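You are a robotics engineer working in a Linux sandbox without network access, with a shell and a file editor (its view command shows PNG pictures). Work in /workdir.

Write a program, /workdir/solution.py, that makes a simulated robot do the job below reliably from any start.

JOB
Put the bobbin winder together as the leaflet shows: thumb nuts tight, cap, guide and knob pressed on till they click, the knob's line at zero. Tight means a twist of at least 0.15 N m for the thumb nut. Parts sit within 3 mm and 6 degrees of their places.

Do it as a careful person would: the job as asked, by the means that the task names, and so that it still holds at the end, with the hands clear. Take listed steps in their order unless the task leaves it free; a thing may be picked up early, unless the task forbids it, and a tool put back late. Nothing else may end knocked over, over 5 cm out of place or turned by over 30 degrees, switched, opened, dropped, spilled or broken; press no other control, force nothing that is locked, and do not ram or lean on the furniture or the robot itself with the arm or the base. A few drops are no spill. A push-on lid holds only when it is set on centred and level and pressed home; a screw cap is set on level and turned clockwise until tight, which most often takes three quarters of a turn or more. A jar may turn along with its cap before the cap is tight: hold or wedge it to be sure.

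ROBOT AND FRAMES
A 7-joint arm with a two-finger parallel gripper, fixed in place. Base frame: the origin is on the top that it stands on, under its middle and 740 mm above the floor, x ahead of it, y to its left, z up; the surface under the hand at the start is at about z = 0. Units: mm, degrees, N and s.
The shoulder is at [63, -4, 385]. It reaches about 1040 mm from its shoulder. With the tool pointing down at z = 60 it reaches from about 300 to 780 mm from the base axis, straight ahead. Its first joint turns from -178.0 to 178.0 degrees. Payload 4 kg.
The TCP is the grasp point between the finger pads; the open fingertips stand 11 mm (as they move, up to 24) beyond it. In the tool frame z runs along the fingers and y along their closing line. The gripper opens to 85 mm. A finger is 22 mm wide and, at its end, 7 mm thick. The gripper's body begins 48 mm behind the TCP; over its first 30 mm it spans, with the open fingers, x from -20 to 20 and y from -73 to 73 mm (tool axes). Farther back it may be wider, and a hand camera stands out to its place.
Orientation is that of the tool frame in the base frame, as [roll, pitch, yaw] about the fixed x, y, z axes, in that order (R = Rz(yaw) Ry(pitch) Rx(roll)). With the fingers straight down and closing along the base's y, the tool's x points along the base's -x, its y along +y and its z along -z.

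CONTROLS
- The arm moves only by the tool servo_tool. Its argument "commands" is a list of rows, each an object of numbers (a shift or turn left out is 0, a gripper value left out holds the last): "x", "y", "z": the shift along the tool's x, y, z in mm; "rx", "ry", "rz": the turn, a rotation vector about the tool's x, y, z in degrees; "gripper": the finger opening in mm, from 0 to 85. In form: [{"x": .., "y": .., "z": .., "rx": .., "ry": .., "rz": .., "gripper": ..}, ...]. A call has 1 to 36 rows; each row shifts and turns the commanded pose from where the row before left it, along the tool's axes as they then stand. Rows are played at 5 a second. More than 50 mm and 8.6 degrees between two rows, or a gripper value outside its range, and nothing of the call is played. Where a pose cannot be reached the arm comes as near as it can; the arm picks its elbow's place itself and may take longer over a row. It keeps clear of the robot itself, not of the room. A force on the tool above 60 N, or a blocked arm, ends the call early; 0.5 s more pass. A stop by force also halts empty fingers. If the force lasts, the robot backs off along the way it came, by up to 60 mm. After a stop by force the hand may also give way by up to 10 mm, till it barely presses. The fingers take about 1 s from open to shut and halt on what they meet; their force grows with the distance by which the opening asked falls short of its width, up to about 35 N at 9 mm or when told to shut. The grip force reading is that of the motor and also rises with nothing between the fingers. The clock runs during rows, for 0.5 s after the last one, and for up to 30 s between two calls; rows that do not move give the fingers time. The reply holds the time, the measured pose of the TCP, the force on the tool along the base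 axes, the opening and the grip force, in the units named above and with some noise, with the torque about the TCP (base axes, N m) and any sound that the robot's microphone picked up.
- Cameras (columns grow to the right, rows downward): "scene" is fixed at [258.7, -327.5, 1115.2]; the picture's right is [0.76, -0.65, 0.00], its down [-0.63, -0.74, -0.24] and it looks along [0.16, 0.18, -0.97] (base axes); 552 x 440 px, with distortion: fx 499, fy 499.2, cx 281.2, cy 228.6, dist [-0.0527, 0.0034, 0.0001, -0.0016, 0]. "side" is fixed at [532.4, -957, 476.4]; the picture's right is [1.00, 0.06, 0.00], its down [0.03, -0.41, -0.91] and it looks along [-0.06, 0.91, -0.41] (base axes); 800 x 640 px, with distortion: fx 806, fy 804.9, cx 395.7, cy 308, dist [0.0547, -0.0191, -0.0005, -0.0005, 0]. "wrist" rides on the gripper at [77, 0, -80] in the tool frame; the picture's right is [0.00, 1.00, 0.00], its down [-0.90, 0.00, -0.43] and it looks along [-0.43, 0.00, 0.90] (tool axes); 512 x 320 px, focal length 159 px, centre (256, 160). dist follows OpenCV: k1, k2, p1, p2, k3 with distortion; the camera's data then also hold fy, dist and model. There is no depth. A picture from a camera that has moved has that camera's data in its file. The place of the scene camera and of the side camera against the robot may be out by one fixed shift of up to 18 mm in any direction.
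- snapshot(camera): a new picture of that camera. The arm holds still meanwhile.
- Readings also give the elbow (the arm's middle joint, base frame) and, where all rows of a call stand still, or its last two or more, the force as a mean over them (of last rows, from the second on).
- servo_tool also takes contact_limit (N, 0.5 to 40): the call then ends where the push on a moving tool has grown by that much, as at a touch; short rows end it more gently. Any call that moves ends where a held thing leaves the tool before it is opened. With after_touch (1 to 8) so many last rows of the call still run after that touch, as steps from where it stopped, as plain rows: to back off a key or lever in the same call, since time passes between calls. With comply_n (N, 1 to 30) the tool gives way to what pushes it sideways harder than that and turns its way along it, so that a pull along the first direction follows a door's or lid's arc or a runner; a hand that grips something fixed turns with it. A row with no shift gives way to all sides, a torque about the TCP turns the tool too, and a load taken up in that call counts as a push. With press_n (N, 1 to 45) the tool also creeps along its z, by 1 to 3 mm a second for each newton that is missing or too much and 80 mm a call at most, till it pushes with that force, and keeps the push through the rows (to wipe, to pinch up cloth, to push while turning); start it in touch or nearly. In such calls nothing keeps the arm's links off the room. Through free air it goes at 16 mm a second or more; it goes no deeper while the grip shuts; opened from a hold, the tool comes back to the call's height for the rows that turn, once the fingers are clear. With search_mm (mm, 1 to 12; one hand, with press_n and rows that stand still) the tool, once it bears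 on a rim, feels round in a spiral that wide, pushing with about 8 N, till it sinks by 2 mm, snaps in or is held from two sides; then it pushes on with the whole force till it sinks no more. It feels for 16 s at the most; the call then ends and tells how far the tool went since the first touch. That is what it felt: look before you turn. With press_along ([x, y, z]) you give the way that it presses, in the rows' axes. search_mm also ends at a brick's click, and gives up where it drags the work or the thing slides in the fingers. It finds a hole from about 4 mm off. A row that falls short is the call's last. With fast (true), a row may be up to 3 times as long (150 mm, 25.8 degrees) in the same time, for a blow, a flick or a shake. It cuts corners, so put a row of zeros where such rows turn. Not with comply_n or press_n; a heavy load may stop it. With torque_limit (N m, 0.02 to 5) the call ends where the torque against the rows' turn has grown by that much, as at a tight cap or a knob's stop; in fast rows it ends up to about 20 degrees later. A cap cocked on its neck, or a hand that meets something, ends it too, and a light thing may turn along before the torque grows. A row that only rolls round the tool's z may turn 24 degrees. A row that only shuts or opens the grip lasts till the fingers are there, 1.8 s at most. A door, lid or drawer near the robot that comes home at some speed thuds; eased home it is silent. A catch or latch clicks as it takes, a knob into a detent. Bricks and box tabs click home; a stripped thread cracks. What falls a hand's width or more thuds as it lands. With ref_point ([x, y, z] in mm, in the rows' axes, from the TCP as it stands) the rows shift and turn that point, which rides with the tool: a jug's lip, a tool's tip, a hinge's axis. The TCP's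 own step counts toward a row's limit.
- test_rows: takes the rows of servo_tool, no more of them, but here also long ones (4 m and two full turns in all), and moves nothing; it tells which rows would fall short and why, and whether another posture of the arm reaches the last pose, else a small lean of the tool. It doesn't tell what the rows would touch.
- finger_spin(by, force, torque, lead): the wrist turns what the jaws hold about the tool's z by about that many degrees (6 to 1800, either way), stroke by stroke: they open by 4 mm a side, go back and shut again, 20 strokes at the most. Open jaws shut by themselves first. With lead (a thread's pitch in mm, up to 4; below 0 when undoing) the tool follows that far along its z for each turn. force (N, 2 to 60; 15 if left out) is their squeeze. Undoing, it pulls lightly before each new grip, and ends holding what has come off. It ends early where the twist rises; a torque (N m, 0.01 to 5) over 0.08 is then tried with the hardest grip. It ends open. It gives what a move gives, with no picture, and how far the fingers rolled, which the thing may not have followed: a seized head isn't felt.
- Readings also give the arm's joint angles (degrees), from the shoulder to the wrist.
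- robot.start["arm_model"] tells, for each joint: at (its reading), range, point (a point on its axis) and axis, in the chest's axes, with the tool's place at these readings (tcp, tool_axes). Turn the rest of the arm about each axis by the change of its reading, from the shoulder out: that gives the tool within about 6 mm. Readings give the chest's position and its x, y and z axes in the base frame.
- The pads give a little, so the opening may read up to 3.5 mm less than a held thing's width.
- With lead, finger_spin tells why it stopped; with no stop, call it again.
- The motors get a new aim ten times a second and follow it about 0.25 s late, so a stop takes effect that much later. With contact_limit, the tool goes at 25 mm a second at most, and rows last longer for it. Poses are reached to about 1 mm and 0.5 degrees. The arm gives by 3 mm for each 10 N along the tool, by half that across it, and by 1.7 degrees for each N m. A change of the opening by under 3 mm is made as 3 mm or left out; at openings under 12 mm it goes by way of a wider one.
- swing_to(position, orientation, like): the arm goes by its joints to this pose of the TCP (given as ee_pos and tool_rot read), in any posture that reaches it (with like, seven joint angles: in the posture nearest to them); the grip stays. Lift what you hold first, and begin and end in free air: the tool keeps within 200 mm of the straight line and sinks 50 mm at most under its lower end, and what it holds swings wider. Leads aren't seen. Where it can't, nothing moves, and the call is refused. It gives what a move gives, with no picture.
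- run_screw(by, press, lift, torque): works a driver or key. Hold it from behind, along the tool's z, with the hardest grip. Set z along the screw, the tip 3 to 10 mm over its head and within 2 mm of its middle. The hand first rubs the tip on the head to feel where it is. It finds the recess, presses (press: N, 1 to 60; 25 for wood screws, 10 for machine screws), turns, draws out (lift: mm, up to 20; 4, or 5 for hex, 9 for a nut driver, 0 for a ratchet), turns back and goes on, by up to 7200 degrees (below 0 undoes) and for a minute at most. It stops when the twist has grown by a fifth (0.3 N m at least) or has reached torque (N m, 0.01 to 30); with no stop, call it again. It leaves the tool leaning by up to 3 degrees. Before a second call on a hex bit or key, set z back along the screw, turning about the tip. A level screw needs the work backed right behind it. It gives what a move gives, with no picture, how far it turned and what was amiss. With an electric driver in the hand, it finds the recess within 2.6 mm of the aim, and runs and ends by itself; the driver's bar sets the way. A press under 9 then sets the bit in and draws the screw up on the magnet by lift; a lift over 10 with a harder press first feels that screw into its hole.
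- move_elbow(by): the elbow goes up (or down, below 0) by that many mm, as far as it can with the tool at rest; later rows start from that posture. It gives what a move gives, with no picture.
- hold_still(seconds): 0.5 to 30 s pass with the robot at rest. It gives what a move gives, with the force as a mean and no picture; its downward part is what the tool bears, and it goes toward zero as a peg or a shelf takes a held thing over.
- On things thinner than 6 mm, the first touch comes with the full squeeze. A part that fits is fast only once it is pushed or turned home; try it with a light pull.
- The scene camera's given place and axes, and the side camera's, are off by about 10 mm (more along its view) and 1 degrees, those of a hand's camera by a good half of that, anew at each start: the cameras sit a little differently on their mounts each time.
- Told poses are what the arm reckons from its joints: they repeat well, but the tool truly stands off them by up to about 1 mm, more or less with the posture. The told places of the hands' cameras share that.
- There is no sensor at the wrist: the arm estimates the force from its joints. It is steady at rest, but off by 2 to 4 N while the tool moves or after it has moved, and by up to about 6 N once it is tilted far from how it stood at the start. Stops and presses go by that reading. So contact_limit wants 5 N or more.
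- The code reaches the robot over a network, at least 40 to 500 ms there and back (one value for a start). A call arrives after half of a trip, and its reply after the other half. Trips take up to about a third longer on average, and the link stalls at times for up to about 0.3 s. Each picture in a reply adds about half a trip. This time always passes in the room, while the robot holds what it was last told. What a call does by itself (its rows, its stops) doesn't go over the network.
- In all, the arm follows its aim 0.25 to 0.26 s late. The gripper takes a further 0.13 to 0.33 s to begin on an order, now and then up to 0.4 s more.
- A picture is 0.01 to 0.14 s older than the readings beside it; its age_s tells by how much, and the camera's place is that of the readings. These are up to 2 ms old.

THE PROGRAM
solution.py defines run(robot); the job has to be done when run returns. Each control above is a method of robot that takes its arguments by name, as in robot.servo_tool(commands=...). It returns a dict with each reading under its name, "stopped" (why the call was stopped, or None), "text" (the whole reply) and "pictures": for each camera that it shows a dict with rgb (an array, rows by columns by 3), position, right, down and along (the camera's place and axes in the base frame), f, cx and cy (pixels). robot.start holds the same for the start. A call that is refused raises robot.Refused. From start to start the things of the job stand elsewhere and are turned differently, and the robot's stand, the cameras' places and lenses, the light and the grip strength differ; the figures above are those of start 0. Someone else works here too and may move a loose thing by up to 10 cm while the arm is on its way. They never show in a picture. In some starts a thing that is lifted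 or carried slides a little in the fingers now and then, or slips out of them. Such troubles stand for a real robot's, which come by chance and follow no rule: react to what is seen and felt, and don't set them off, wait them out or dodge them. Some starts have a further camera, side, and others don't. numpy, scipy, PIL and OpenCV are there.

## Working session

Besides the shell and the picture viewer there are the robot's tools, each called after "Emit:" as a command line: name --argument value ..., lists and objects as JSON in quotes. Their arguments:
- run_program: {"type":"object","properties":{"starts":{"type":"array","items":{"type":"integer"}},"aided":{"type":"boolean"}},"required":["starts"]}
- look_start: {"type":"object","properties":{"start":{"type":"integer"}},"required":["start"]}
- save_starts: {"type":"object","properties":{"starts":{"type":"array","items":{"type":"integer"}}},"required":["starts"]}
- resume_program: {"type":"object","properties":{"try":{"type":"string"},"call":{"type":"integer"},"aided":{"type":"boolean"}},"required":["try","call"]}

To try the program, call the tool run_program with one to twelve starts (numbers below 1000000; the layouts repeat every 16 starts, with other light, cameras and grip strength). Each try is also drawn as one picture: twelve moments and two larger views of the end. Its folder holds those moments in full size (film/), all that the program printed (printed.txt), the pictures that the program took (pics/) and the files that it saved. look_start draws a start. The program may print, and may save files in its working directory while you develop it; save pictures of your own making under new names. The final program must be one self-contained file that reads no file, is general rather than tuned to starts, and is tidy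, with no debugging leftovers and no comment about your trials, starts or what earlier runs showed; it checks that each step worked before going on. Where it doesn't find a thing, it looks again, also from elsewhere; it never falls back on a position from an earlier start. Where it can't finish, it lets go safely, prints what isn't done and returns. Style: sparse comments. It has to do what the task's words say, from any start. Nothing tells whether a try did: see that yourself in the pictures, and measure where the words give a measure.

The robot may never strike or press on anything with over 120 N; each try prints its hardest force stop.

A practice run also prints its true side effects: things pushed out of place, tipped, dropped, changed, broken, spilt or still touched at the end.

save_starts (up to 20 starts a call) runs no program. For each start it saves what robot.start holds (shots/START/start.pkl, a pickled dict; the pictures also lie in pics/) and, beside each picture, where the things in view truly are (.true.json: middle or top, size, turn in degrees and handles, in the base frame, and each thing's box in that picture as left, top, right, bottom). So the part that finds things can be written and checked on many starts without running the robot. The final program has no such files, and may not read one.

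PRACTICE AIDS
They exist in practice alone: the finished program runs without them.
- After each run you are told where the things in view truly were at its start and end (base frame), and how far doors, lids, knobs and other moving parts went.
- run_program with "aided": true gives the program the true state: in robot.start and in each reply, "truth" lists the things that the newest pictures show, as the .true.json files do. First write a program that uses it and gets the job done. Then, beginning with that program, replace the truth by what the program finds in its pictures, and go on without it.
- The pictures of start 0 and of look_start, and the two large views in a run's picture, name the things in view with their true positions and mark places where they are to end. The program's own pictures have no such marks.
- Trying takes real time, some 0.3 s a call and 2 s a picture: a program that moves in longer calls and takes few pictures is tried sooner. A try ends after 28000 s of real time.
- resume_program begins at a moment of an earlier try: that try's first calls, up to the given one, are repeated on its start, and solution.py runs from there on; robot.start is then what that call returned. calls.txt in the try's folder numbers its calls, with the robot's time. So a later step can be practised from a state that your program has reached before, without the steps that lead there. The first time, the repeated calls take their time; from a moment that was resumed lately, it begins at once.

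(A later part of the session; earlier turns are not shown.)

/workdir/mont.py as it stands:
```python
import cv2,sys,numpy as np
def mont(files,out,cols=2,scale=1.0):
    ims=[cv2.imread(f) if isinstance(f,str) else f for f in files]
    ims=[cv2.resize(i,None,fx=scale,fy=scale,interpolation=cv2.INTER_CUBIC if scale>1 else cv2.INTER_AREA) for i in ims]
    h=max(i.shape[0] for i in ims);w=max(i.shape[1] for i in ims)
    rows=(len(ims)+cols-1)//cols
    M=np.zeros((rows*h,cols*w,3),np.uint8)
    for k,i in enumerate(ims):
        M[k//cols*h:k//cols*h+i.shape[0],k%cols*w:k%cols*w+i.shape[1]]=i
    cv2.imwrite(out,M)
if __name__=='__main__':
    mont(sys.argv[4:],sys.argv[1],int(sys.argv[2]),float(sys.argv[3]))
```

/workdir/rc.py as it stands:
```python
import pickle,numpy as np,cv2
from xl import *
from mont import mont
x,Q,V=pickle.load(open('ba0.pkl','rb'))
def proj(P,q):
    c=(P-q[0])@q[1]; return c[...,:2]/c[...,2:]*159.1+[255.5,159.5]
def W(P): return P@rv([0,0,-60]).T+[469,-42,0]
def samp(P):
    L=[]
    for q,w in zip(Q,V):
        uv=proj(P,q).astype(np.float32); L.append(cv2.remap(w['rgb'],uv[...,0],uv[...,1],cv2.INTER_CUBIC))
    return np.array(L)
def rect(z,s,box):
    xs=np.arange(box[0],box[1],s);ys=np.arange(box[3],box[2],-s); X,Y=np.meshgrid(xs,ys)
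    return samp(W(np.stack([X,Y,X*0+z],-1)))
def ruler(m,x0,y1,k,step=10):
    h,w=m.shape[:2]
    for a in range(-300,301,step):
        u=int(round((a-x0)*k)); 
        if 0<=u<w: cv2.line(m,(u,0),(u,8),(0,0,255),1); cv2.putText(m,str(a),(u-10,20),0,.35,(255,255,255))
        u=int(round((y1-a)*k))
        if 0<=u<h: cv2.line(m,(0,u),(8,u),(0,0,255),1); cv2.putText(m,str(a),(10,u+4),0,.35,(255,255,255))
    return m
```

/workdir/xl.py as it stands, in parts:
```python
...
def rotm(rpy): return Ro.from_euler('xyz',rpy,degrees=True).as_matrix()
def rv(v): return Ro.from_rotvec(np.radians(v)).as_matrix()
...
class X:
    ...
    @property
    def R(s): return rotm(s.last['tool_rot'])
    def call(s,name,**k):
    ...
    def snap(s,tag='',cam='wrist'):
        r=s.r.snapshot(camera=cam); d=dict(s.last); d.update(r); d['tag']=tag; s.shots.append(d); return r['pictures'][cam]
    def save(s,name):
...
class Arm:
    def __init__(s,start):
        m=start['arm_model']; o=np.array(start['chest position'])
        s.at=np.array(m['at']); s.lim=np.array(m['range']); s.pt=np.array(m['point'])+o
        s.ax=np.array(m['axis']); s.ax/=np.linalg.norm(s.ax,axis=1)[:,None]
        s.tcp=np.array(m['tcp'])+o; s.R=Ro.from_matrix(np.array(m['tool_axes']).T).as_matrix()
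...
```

Emit:
run_program --starts '[0]'

```text
start 0: the program ran to its end; ended at 366 s after 205 calls; force stops 0; side effects: none; picture: runs/007_start0/film.png
truly, at the start (base frame, mm): winder housing middle [469.0, -42.0, 58.0], turned -60.0 degrees; tension base middle [259.0, 50.0, 5.0], turned 10.0 degrees; felt washer middle [308.0, 298.0, 26.0], turned -48.0 degrees; tension disc middle [268.0, 343.0, 26.0], turned -48.0 degrees; tension disc middle [348.0, 254.0, 26.0], turned -48.0 degrees; felt washer middle [388.0, 210.0, 26.0], turned -48.0 degrees; tension spring middle [93.0, 229.0, 8.0], turned -38.0 degrees; stop lever middle [390.0, -186.0, 5.0], turned 74.0 degrees; drive collar middle [645.0, -422.0, 5.0], turned 98.0 degrees; empty bobbin middle [566.0, -261.0, 6.0], turned -62.0 degrees; felt pad middle [216.0, -55.0, 5.0], turned -105.0 degrees; cone holder middle [227.0, 459.0, 21.0], turned -94.0 degrees; quilting thread cone middle [195.0, 274.0, 50.0], turned 43.0 degrees; square mast middle [234.0, 380.0, 89.0], turned -48.0 degrees; eyelet bar middle [643.0, -13.0, 14.0], turned -55.0 degrees; thumb nut middle [237.0, 193.0, 7.0], turned 100.0 degrees
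truly, at the end (base frame, mm): winder housing middle [469.0, -42.0, 58.0], turned -60.0 degrees; tension base middle [259.0, 50.0, 5.0], turned 10.0 degrees; felt washer middle [308.0, 298.0, 26.0], turned -48.0 degrees; tension disc middle [268.0, 343.0, 26.0], turned -48.0 degrees; tension disc middle [348.0, 254.0, 26.0], turned -48.0 degrees; tension spring middle [93.0, 229.0, 8.0], turned -38.0 degrees; stop lever middle [390.0, -186.0, 5.0], turned 74.0 degrees; drive collar middle [645.0, -422.0, 5.0], turned 98.0 degrees; empty bobbin middle [566.0, -261.0, 6.0], turned -62.0 degrees; felt pad middle [216.0, -55.0, 5.0], turned -105.0 degrees; cone holder middle [227.0, 459.0, 21.0], turned -94.0 degrees; quilting thread cone middle [195.0, 274.0, 50.0], turned 43.0 degrees; square mast middle [239.0, 375.0, 89.0], turned -48.0 degrees; eyelet bar middle [643.0, -13.0, 14.0], turned -55.0 degrees; thumb nut middle [237.0, 193.0, 7.0], turned 100.0 degrees; thumb nut middle [737.0, -164.0, 7.0], turned -51.0 degrees
.1, 1.3, 1.8] t 272.1
refused it found no way there; nothing moved
go [347.7 253.4 250. ] err [0.3 0.4 0.2] [ 0.   0.2 -0. ] None F [-1.1, 0.7, 0.6] t 273.1
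swing [ 93. 229. 250.] dq 86.0 dist 256.0 dt 5.1 err [ 0.  -0.3  0.1] qerr 5.2 None
go [ 93.  229.   62.6] err [ 0.1  0.9 52.9] [-0.1  0.  -0. ] None F [-0.2, 1.9, 0.5] t 283.7
go [ 93.3 230.2 250. ] err [-0.4 -0.8  0. ] [0.2 0.2 0. ] None F [-0.7, -0.2, 0.2] t 286.3
swing [232. 430. 250.] dq 96.0 dist 244.0 dt 5.3 err [ 0.25  0.32 -0.2 ] qerr 0.6 None
go [232.15 429.78  84.62] err [-0.95  0.12  1.08] [-0.   0.1 -0. ] None F [-0.1, 0.5, 1.6] t 293.0
go [231.2 429.8 250. ] err [ 0.  -0.9 -0.8] [0.1 0.  0. ] None F [-1.0, -0.2, 0.1] t 295.7
swing [227. 459. 250.] dq 202.0 dist 31.0 dt 10.8 err [ 0.6  0.1 -0.3] qerr 3.5 None
go [227.  459.   91.2] err [-0.7  1.3  0.3] [ 0.1 -0.1 -0.1] None F [-0.3, -0.4, 1.2] t 307.9
go [226.7 459.7 250. ] err [ 0.1 -0.6 -0.5] [-0.2 -0.   0. ] None F [-0.8, 0.6, 1.2] t 311.3
refused it found no way there; nothing moved
go [226.8 459.1 250. ] err [-0.1  0.  -0.6] [0. 0. 0.] None F [-1.0, 0.8, 1.3] t 312.2
refused it found no way there; nothing moved
go [226.7 459.1 250. ] err [ 0.1  0.  -0.5] [0. 0. 0.] None F [-0.9, 0.8, 1.3] t 313.2
refused it found no way there; nothing moved
go [226.8 459.1 250. ] err [0.2 0.2 0.5] [0. 0. 0.] None F [-1.2, -0.1, 1.5] t 314.1
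swing [195. 244. 250.] dq 249.0 dist 217.0 dt 13.3 err [ 0.2  0.8 -0.1] qerr 2.8 None
go [195. 244. 155.] err [-0.5 -1.   0.2] [-0.3 -0.1  0.3] None F [-1.1, -0.1, 1.6] t 329.3
go [194.5 243.  250. ] err [-1.   0.2  0.4] [-0.  -0.1 -0. ] None F [-0.8, 1.1, 0.3] t 331.9
refused it found no way there; nothing moved
go [193.5 243.2 250.4] err [ 0.1  0.  -0.2] [0.  0.1 0. ] None F [-0.6, 1.1, 0.1] t 332.9
swing [208. 395. 265.] dq 231.0 dist 154.0 dt 12.3 err [ 0.38 -0.3   0.  ] qerr 2.1 None
go [208.02 395.   265.  ] err [-0.32  0.4   0.2 ] [-0.1  0.3  0.3] None F [-0.8, 0.3, 1.6] t 346.0
go [207.7 395.4 265.2] err [ 0.   0.  -0.1] [0. 0. 0.] None F [-0.6, 0.2, 1.4] t 348.1
swing [658. -34. 250.] dq 123.0 dist 622.0 dt 7.0 err [-0.04 -0.21  0.1 ] qerr 2.2 None
go [657.84 -34.19  68.97] err [-0.54  0.29 -0.37] [-0.1 -0.2 -0. ] None F [-1.3, -0.3, 0.4] t 356.8
go [657.3 -33.8 250. ] err [ 0.4  0.2 -0.8] [0. 0. 0.] None F [-0.8, 0.4, 0.7] t 360.4
swing [643. -13. 250.] dq 35.0 dist 25.0 dt 2.5 err [-0.1 -0.1  0.1] qerr 2.0 None
go [643.  -13.   74.7] err [-0.4 -0.2  0.4] [-0.2 -0.1  0.3] None F [-0.5, -0.1, 1.3] t 365.1
```

```bash
cd /workdir; grep -E "touch|   \+|swing|refused|no ik" runs/007_start0/printed.txt | cut -c1-125 | head -56; cat > t1.py <<'E'
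import pickle,numpy as np,cv2
from xl import *
from mont import mont
S=pickle.load(open('runs/007_start0/close.pkl','rb'))
out=[]
for d in S[:4]:
    w=d['pictures']['side']; R=rotm(d['tool_rot']); p=np.array(d['ee_pos'])
    ax=1 if abs(R[0,1])>.7 else 0
    U,Z=np.meshgrid(np.arange(-125,125,.5),np.arange(-230,40,.5))
    P=p+U[...,None]*R[:,ax]+Z[...,None]*R[:,2]
    c=(P-w['position'])@np.stack([w['right'],w['down'],w['along']],1)
    uv=cv2.projectPoints(c.reshape(-1,3),np.zeros(3),np.zeros(3),np.array([[w['f'],0,w['cx']],[0,w['fy'],w['cy']],[0,0,1]]),w['dist'])[0].reshape(*U.shape,2).astype(np.float32)
    m=cv2.remap(w['rgb'][...,::-1].copy(),uv[...,0],uv[...,1],cv2.INTER_CUBIC); m=(255*(m/255)**.6).astype(np.uint8)
    for a in range(-220,140,20):
        u=(a+125)*2; cv2.line(m,(u,0),(u,540),(0,0,255),1) if a==0 else cv2.line(m,(u,0),(u,8),(0,0,255),1); cv2.putText(m,str(a),(u-10,20),0,.35,(255,255,255))
        u=(a+230)*2; cv2.line(m,(0,u),(8,u),(0,0,255),1); cv2.putText(m,str(a),(10,u+4),0,.35,(255,255,255))
    out.append(m)
mont(out,'v/a.png',4,.9)
E
python3 t1.py
```

```text
swing [420. 100. 350.] dq 180.0 dist 227.0 dt 9.8 err [ 0.3  0.  -0.2] qerr 3.0 None
swing [ 520. -450.  190.] dq 62.0 dist 581.0 dt 4.2 err [0.1 0.  0.8] qerr 1.0 None
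swing [ 520. -450.  190.] dq 89.0 dist 1.0 dt 5.5 err [ 0.1 -0.1  0. ] qerr 0.2 None
swing [ 480. -380.   80.] dq 45.0 dist 137.0 dt 3.2 err [-0.3 -0.1 -0.2] qerr 0.3 None
touch 85 85.2 [-0.3, -0.2, 1.7] (11.0, 1.8, "stopped in row 15: the force on the tool changed by as much as was asked; the co
   +1 [480.2, -379.6, 11.0] [-0.5, 1.0, 3.8]
   +1 [480.2, -379.6, 11.0] [-1.2, 1.6, 5.7]
   +0 [480.2, -379.6, 11.0] [-1.1, 1.8, 5.6]
touch 55 55.2 [-1.3, -0.5, 1.1] (20.3, 2.8, "stopped in row 15: the force on the tool changed by as much as was asked; the co
   +1 [480.2, -380.1, 20.3] [-2.2, 0.8, 4.7]
   +1 [480.2, -380.1, 20.3] [-2.6, 1.2, 6.7]
   +0 [480.2, -380.1, 20.3] [-2.7, 1.1, 6.6]
touch 30 30.4 [-0.4, 0.7, 1.5] (23.8, 1.1, "stopped in row 13: the force on the tool changed by as much as was asked; the com
   +1 [480.7, -380.0, 23.8] [-1.8, 0.6, 3.5]
   +1 [480.7, -380.0, 23.8] [-2.3, 1.1, 5.7]
   +0 [480.7, -380.0, 23.8] [-2.4, 1.0, 5.5]
touch 15 15.2 [0.1, 0.9, 2.0] (24.7, 1.7, "stopped in row 12: the force on the tool changed by as much as was asked; the comm
   +1 [479.8, -380.5, 24.6] [-1.4, 0.3, 3.4]
   +1 [479.8, -380.5, 24.6] [-2.1, 0.7, 5.6]
   +0 [479.8, -380.5, 24.6] [-1.8, 0.7, 5.4]
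touch 0 0.0 [-0.7, 0.6, 0.4] (24.0, 1.1, "stopped in row 11: the force on the tool changed by as much as was asked; the comma
   +1 [479.4, -380.1, 24.0] [-0.2, 0.9, 3.1]
   +1 [479.4, -380.1, 24.0] [-0.5, 1.3, 5.2]
   +0 [479.4, -380.1, 24.0] [-0.5, 1.3, 5.2]
swing [280.  46. 250.] dq 47.0 dist 472.0 dt 2.8 err [-0.13  0.34 -1.2 ] qerr 0.5 None
swing [259.  50. 250.] dq 56.0 dist 21.0 dt 3.6 err [ 0.2  0.2 -0.6] qerr 5.7 None
swing [236. -62. 250.] dq 103.0 dist 115.0 dt 5.3 err [ 0.88 -0.01 -0.5 ] qerr 0.4 None
no ik [216. -55. 250.]
swing [ 411. -192.  250.] dq 41.0 dist 217.0 dt 2.7 err [ 0.18 -0.42 -0.8 ] qerr 1.2 None
swing [ 390. -186.  250.] dq 85.0 dist 22.0 dt 5.0 err [ 0.  -0.3  0. ] qerr 1.3 None
swing [ 403. -335.  250.] dq 43.0 dist 151.0 dt 3.0 err [ 0.8  -0.42  0.  ] qerr 0.4 None
swing [ 403. -311.  250.] dq 73.0 dist 23.0 dt 4.5 err [ 0.5  0.3 -0.3] qerr 0.4 None
no ik [ 634.22 -440.67  250.  ]
no ik [ 645. -422.  250.]
swing [ 545. -265.  250.] dq 148.0 dist 150.0 dt 8.1 err [ 0.48 -0.01 -0.4 ] qerr 2.2 None
swing [ 566. -261.  250.] dq 42.0 dist 22.0 dt 2.9 err [0.5 0.1 0.4] qerr 0.3 None
swing [ 633. -264.  250.] dq 44.0 dist 67.0 dt 2.9 err [-0.12  0.19  0.6 ] qerr 1.9 None
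swing [ 655. -256.  250.] dq 32.0 dist 23.0 dt 2.4 err [ 0.2 -0.1  0.5] qerr 1.0 None
swing [ 655. -256.  250.] dq 39.0 dist 1.0 dt 2.8 err [-0.1  0.  -0.8] qerr 0.6 None
swing [ 719. -167.  250.] dq 82.0 dist 109.0 dt 4.9 err [-0.48 -0.08  0.5 ] qerr 0.6 None
swing [ 741. -163.  250.] dq 54.0 dist 22.0 dt 4.4 err [-0.3  0.1  0. ] qerr 1.5 None
swing [364. 201. 250.] dq 115.0 dist 526.0 dt 7.8 err [0.   0.25 0.6 ] qerr 2.7 None
swing [388. 210. 250.] dq 107.0 dist 26.0 dt 6.1 err [ 0.3 -0.2  0. ] qerr 1.9 None
swing [324. 245. 250.] dq 117.0 dist 73.0 dt 6.6 err [-0.1   0.05  0.1 ] qerr 0.8 None
swing [348. 254. 250.] dq 101.0 dist 27.0 dt 5.9 err [0.1 0.1 0.3] qerr 0.4 None
refused it found no way there; nothing moved
swing [ 93. 229. 250.] dq 86.0 dist 256.0 dt 5.1 err [ 0.  -0.3  0.1] qerr 5.2 None
swing [232. 430. 250.] dq 96.0 dist 244.0 dt 5.3 err [ 0.25  0.32 -0.2 ] qerr 0.6 None
swing [227. 459. 250.] dq 202.0 dist 31.0 dt 10.8 err [ 0.6  0.1 -0.3] qerr 3.5 None
refused it found no way there; nothing moved
refused it found no way there; nothing moved
refused it found no way there; nothing moved
swing [195. 244. 250.] dq 249.0 dist 217.0 dt 13.3 err [ 0.2  0.8 -0.1] qerr 2.8 None
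refused it found no way there; nothing moved
swing [208. 395. 265.] dq 231.0 dist 154.0 dt 12.3 err [ 0.38 -0.3   0.  ] qerr 2.1 None
swing [658. -34. 250.] dq 123.0 dist 622.0 dt 7.0 err [-0.04 -0.21  0.1 ] qerr 2.2 None
```

View /workdir/v/a.png

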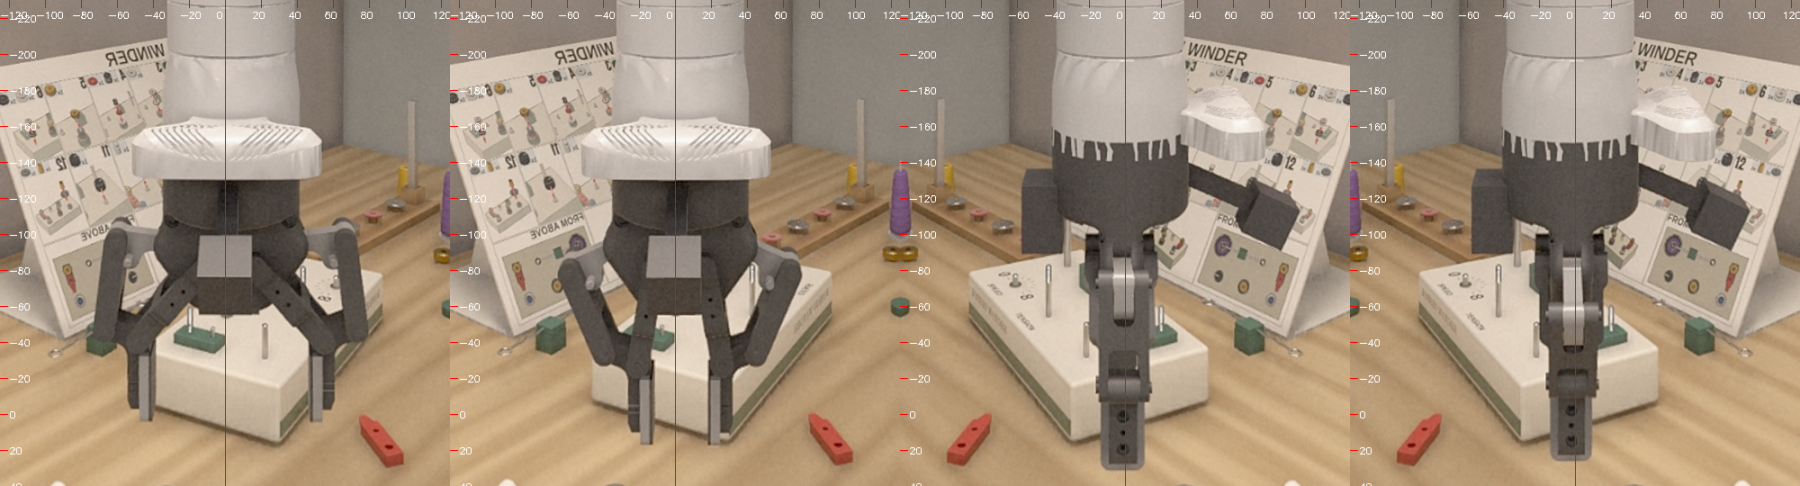

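```bash
cd /workdir; cat > t1.py <<'E'
import pickle,numpy as np,cv2
from xl import *
from mont import mont
from rc import ruler
x,_,_=pickle.load(open('ba0.pkl','rb'))
S=pickle.load(open('runs/007_start0/close.pkl','rb'))
parts={'base':(259,50),'pad':(216,-55),'lever':(390,-186),'cap':(403,-311),'collar':(645,-422),'bobbin':(566,-261),'guide':(655,-256),'nut2':(737,-164),
      'w1':(388,210),'d1':(348,254),'spring':(93,229),'holder':(227,459),'knob':(35,300),'cone':(195,274),'mast':(234,380),'bar':(643,-13)}
out=[];big=[]
for d in S:
    if d['tag'] not in parts: continue
    w=d['pictures']['wrist']; R=np.stack([w['right'],w['down'],w['along']],1); c=w['position']+R@x[:3]; R=R@rv(x[3:6])
    if d['tag'] in('mast','cone','holder'): big.append(cv2.rotate(w['rgb'][...,::-1].copy(),cv2.ROTATE_180)); 
    if d['tag'] in('mast','cone'): continue
    P0=np.array([*parts[d['tag']],0.]); e=P0-c; t=np.array([e[1],-e[0],0])/np.hypot(*e[:2])
    U,Z=np.meshgrid(np.arange(-25,25,1/5),np.arange(50,-20,-1/5))
    P=(P0+U[...,None]*t+Z[...,None]*[0,0,1]-c)@R; uv=(P[...,:2]/P[...,2:]*159.1+[255.5,159.5]).astype(np.float32)
    m=ruler(cv2.remap(w['rgb'][...,::-1].copy(),uv[...,0],uv[...,1],cv2.INTER_CUBIC),-25,50,5); cv2.putText(m,d['tag']+' %.0f'%np.degrees(np.arctan2(np.hypot(*e[:2]),-e[2])),(100,340),0,.5,(255,255,255)); out.append(m)
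mont(out,'v/a.png',7,1); mont(big,'v/b.png',2,1.4)
E
python3 t1.py
```

```text
(no output)
```

View /workdir/v/a.png

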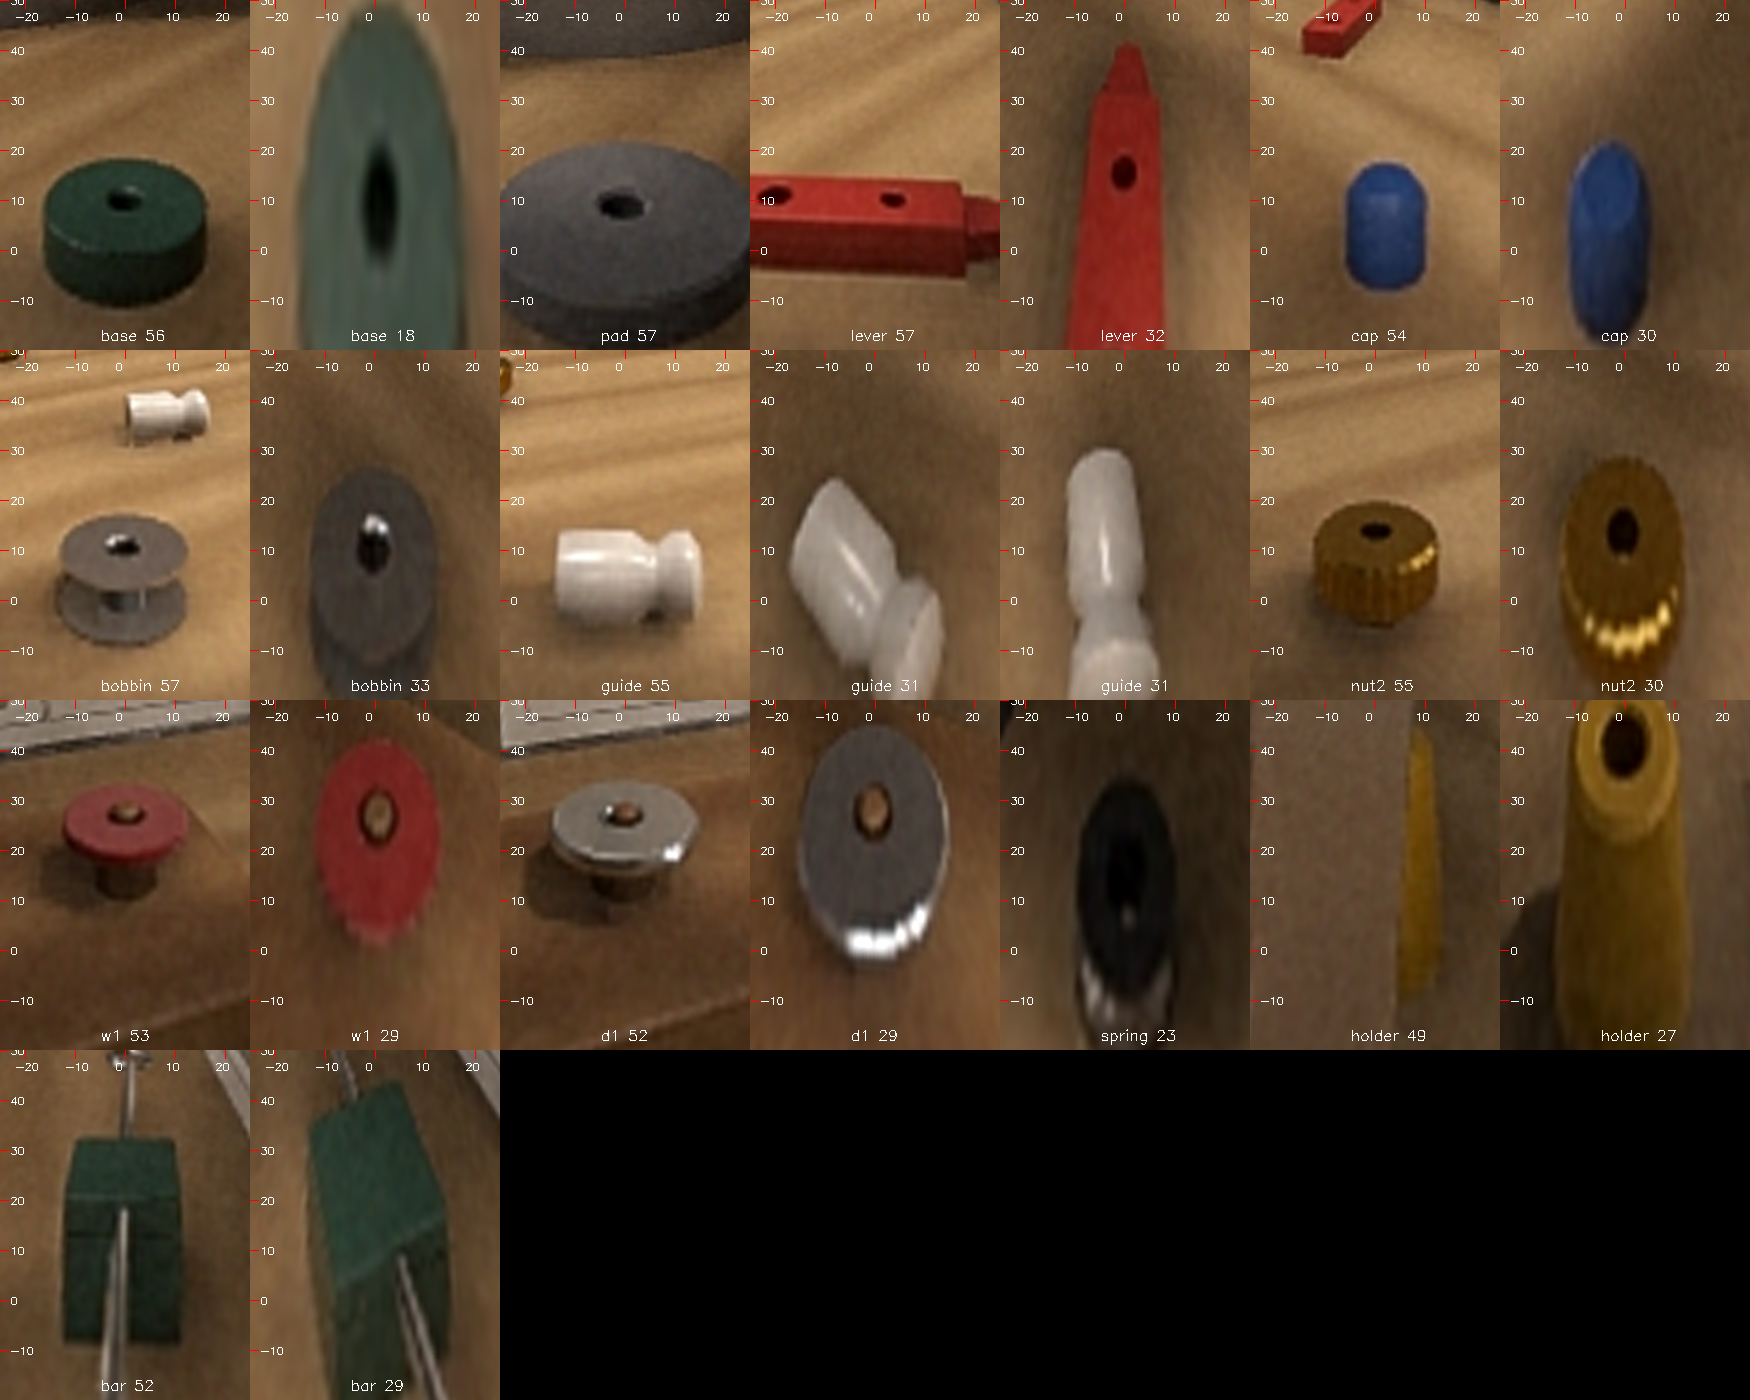

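View /workdir/v/b.png

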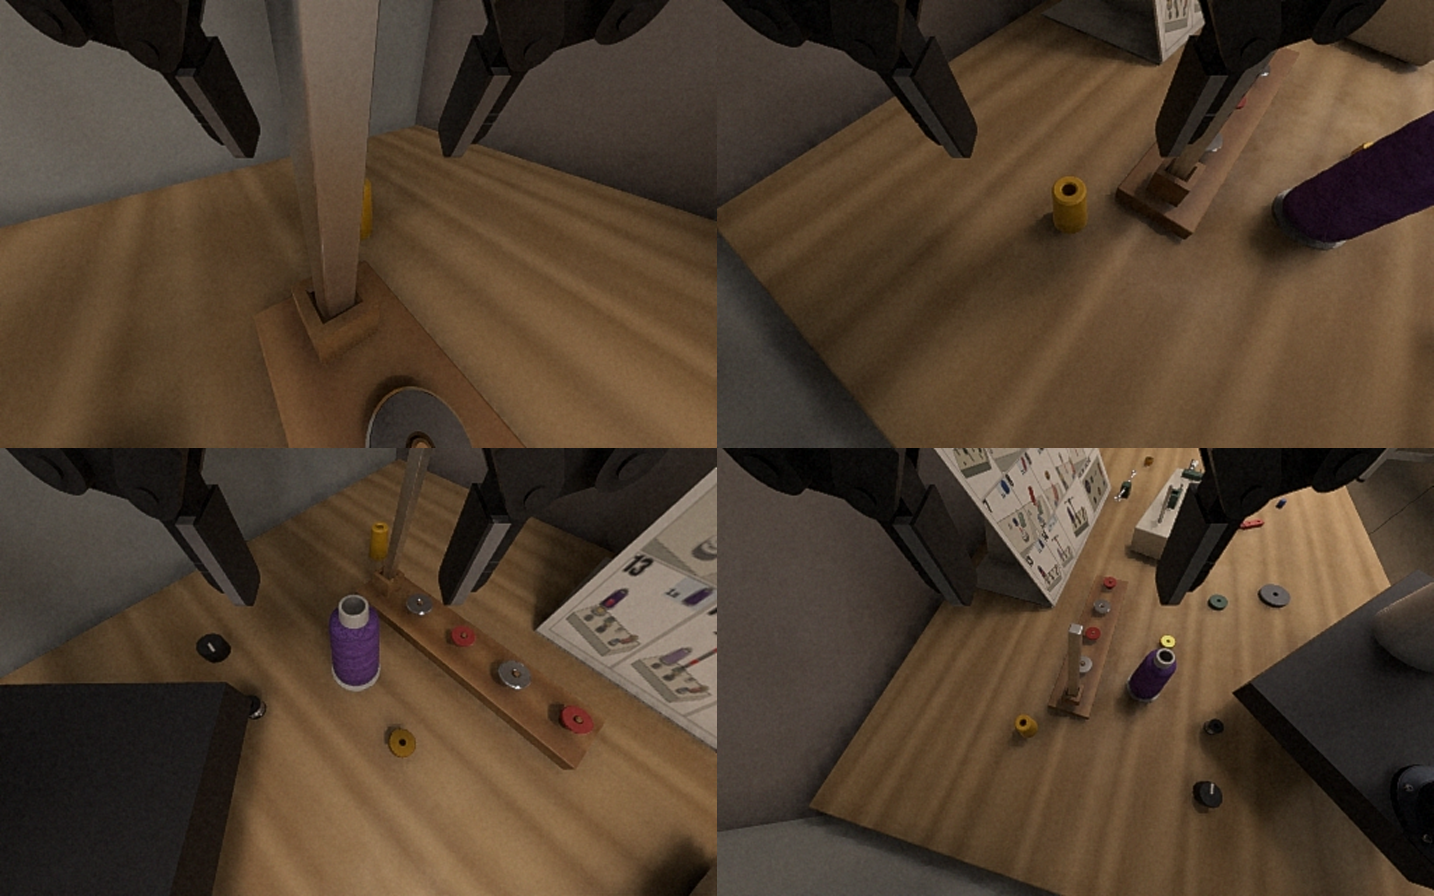

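```bash
cd /workdir; cat > t1.py <<'E'
import pickle,numpy as np,cv2,glob
from mont import mont
from rc import ruler
def pr(w,P):
    c=(P-w['position'])@np.stack([w['right'],w['down'],w['along']],1)
    n=c[...,:2]/c[...,2:]; r2=(n**2).sum(-1,keepdims=True); k=w['dist']
    return (n*(1+k[0]*r2+k[1]*r2*r2)*[w['f'],w['fy']]+[w['cx']-.5,w['cy']-.5]).astype(np.float32)
def med(P,cam,fn=np.nanmedian):
    L=[]
    for f in glob.glob('shots/*/start.pkl'):
        w=pickle.load(open(f,'rb'))['pictures'][cam]; uv=pr(w,P)
        L.append(cv2.remap(w['rgb'][...,::-1].astype(np.float32),uv[...,0],uv[...,1],cv2.INTER_LINEAR,borderValue=(np.nan,)*3))
    return np.nan_to_num(fn(np.array(L),0)).astype(np.uint8)
X,Y=np.meshgrid(np.arange(-300,260,1.),np.arange(280,-280,-1.))
a=ruler(med(np.stack([X,Y,X*0+100],-1),'scene'),-300,280,1,50)
w=pickle.load(open('shots/1/start.pkl','rb'))['pictures']['side']
out=[a]
for s,c in ((10,'scene'),(28,'scene'),(28,'side'),(17,'side'),(12,'scene')):
    w=pickle.load(open(f'shots/{s}/start.pkl','rb'))['pictures'][c]; i=w['rgb'][...,::-1].copy()
    for z in range(100,1000,100):
        for x in (-200,-100):
            u=pr(w,np.array([x,0,z*1.])); cv2.circle(i,tuple(int(v) for v in u),2,(0,0,255) if x==-100 else (0,255,255),-1); cv2.putText(i,str(z//100),tuple(int(v) for v in u),0,.4,(255,255,255))
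    out.append(i[:560,:560])
mont(out,'v/a.png',3,1)
E
python3 t1.py 2>/dev/null
```

```text
(no output)
```

View /workdir/v/a.png

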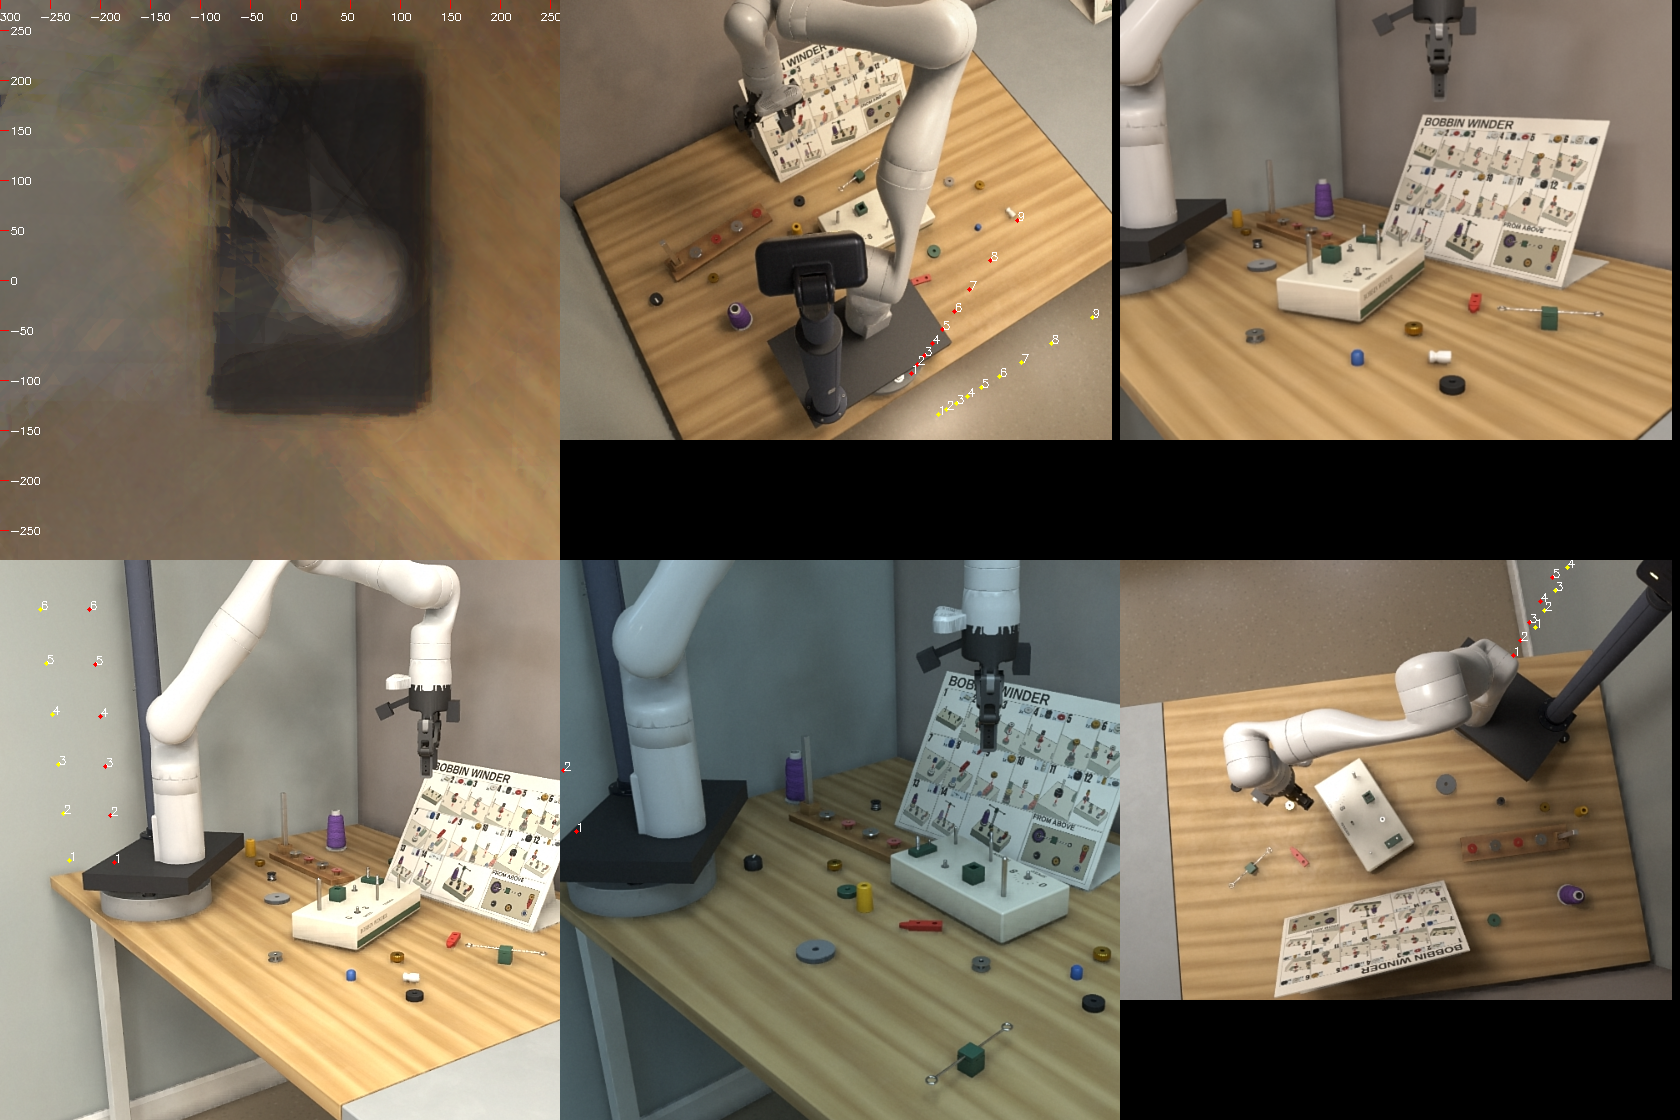

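```bash
cd /workdir; cat > t1.py <<'E'
import pickle,numpy as np,cv2,glob
from mont import mont
def chroma(rgb):
    L=np.log(cv2.GaussianBlur(rgb.astype(np.float32),(0,0),.8)+8)
    return np.dstack([L[...,0]-L[...,1],L[...,2]-L[...,1],L.mean(-1)])
def wood(c,rgb):
    ok=(rgb.max(-1)<250)&(rgb.max(-1)>50)
    H,ea,eb=np.histogram2d(c[...,0][ok],c[...,1][ok],100,[[-1,1],[-1.2,.8]])
    H=cv2.GaussianBlur(H/ok.sum(),(0,0),1.5); pk=(H==cv2.dilate(H,np.ones((5,5))))&(H>.25*H.max())
    i,j=np.nonzero(pk); k=np.argmin(j-i*.5); w=np.array([ea[i[k]]+.01,eb[j[k]]+.01])
    m=ok&(np.linalg.norm(c[...,:2]-w,axis=-1)<.08)
    return np.median(c[m],0),m.mean()
for cam in ('scene','wrist'):
  out=[]
  for s in sorted(int(x.split('/')[1]) for x in glob.glob('shots/*')):
    rgb=pickle.load(open(f'shots/{s}/start.pkl','rb'))['pictures'][cam]['rgb']; c=chroma(rgb); w,fr=wood(c,rgb)
    if cam=='wrist':print(s,w.round(2),round(fr,2),end=' | ')
    d=c-w; v=np.dstack([128+d[...,1]*250,128+d[...,2]*60,128+d[...,0]*250]).clip(0,255).astype(np.uint8)
    v[np.linalg.norm(d[...,:2],axis=-1)<.1]=(60,60,60); out.append(v)
  mont(out[:30],f'v/{cam}.png',6,.5 if cam=='scene' else .54)
E
python3 t1.py
```

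```text
0 [ 0.24 -0.35  4.79] 0.36 | 1 [ 0.27 -0.37  4.87] 0.35 | 2 [ 0.23 -0.36  5.13] 0.33 | 3 [ 0.22 -0.32  4.88] 0.38 | 4 [ 0.25 -0.4   5.11] 0.35 | 5 [ 0.26 -0.39  4.65] 0.36 | 6 [ 0.21 -0.36  4.95] 0.38 | 7 [ 0.28 -0.41  5.01] 0.4 | 8 [ 0.22 -0.38  4.73] 0.29 | 9 [ 0.25 -0.36  4.87] 0.35 | 10 [ 0.23 -0.38  4.73] 0.39 | 11 [ 0.23 -0.36  4.97] 0.39 | 12 [ 0.2  -0.35  4.96] 0.35 | 13 [ 0.26 -0.37  4.91] 0.47 | 14 [ 0.25 -0.34  4.81] 0.37 | 15 [ 0.21 -0.36  4.86] 0.38 | 16 [ 0.24 -0.37  4.85] 0.36 | 17 [ 0.18 -0.3   4.88] 0.42 | 18 [ 0.25 -0.39  4.7 ] 0.37 | 19 [ 0.26 -0.37  4.74] 0.35 | 20 [ 0.25 -0.36  4.73] 0.39 | 21 [ 0.22 -0.31  4.92] 0.39 | 22 [ 0.22 -0.38  4.9 ] 0.31 | 23 [ 0.23 -0.35  4.79] 0.28 | 24 [ 0.27 -0.43  4.87] 0.38 | 25 [ 0.26 -0.38  4.98] 0.42 | 26 [ 0.22 -0.36  4.62] 0.3 | 27 [ 0.23 -0.35  4.86] 0.42 | 28 [ 0.24 -0.37  5.01] 0.33 | 29 [ 0.24 -0.42  5.03] 0.43 | 30 [ 0.27 -0.42  4.93] 0.34 | 31 [ 0.21 -0.36  4.91] 0.49 | 32 [ 0.26 -0.39  4.95] 0.36 | 39 [ 0.21 -0.39  4.77] 0.4 | 55 [ 0.19 -0.34  4.81] 0.25 | 1000 [ 0.29 -0.38  4.83] 0.4 | 
```

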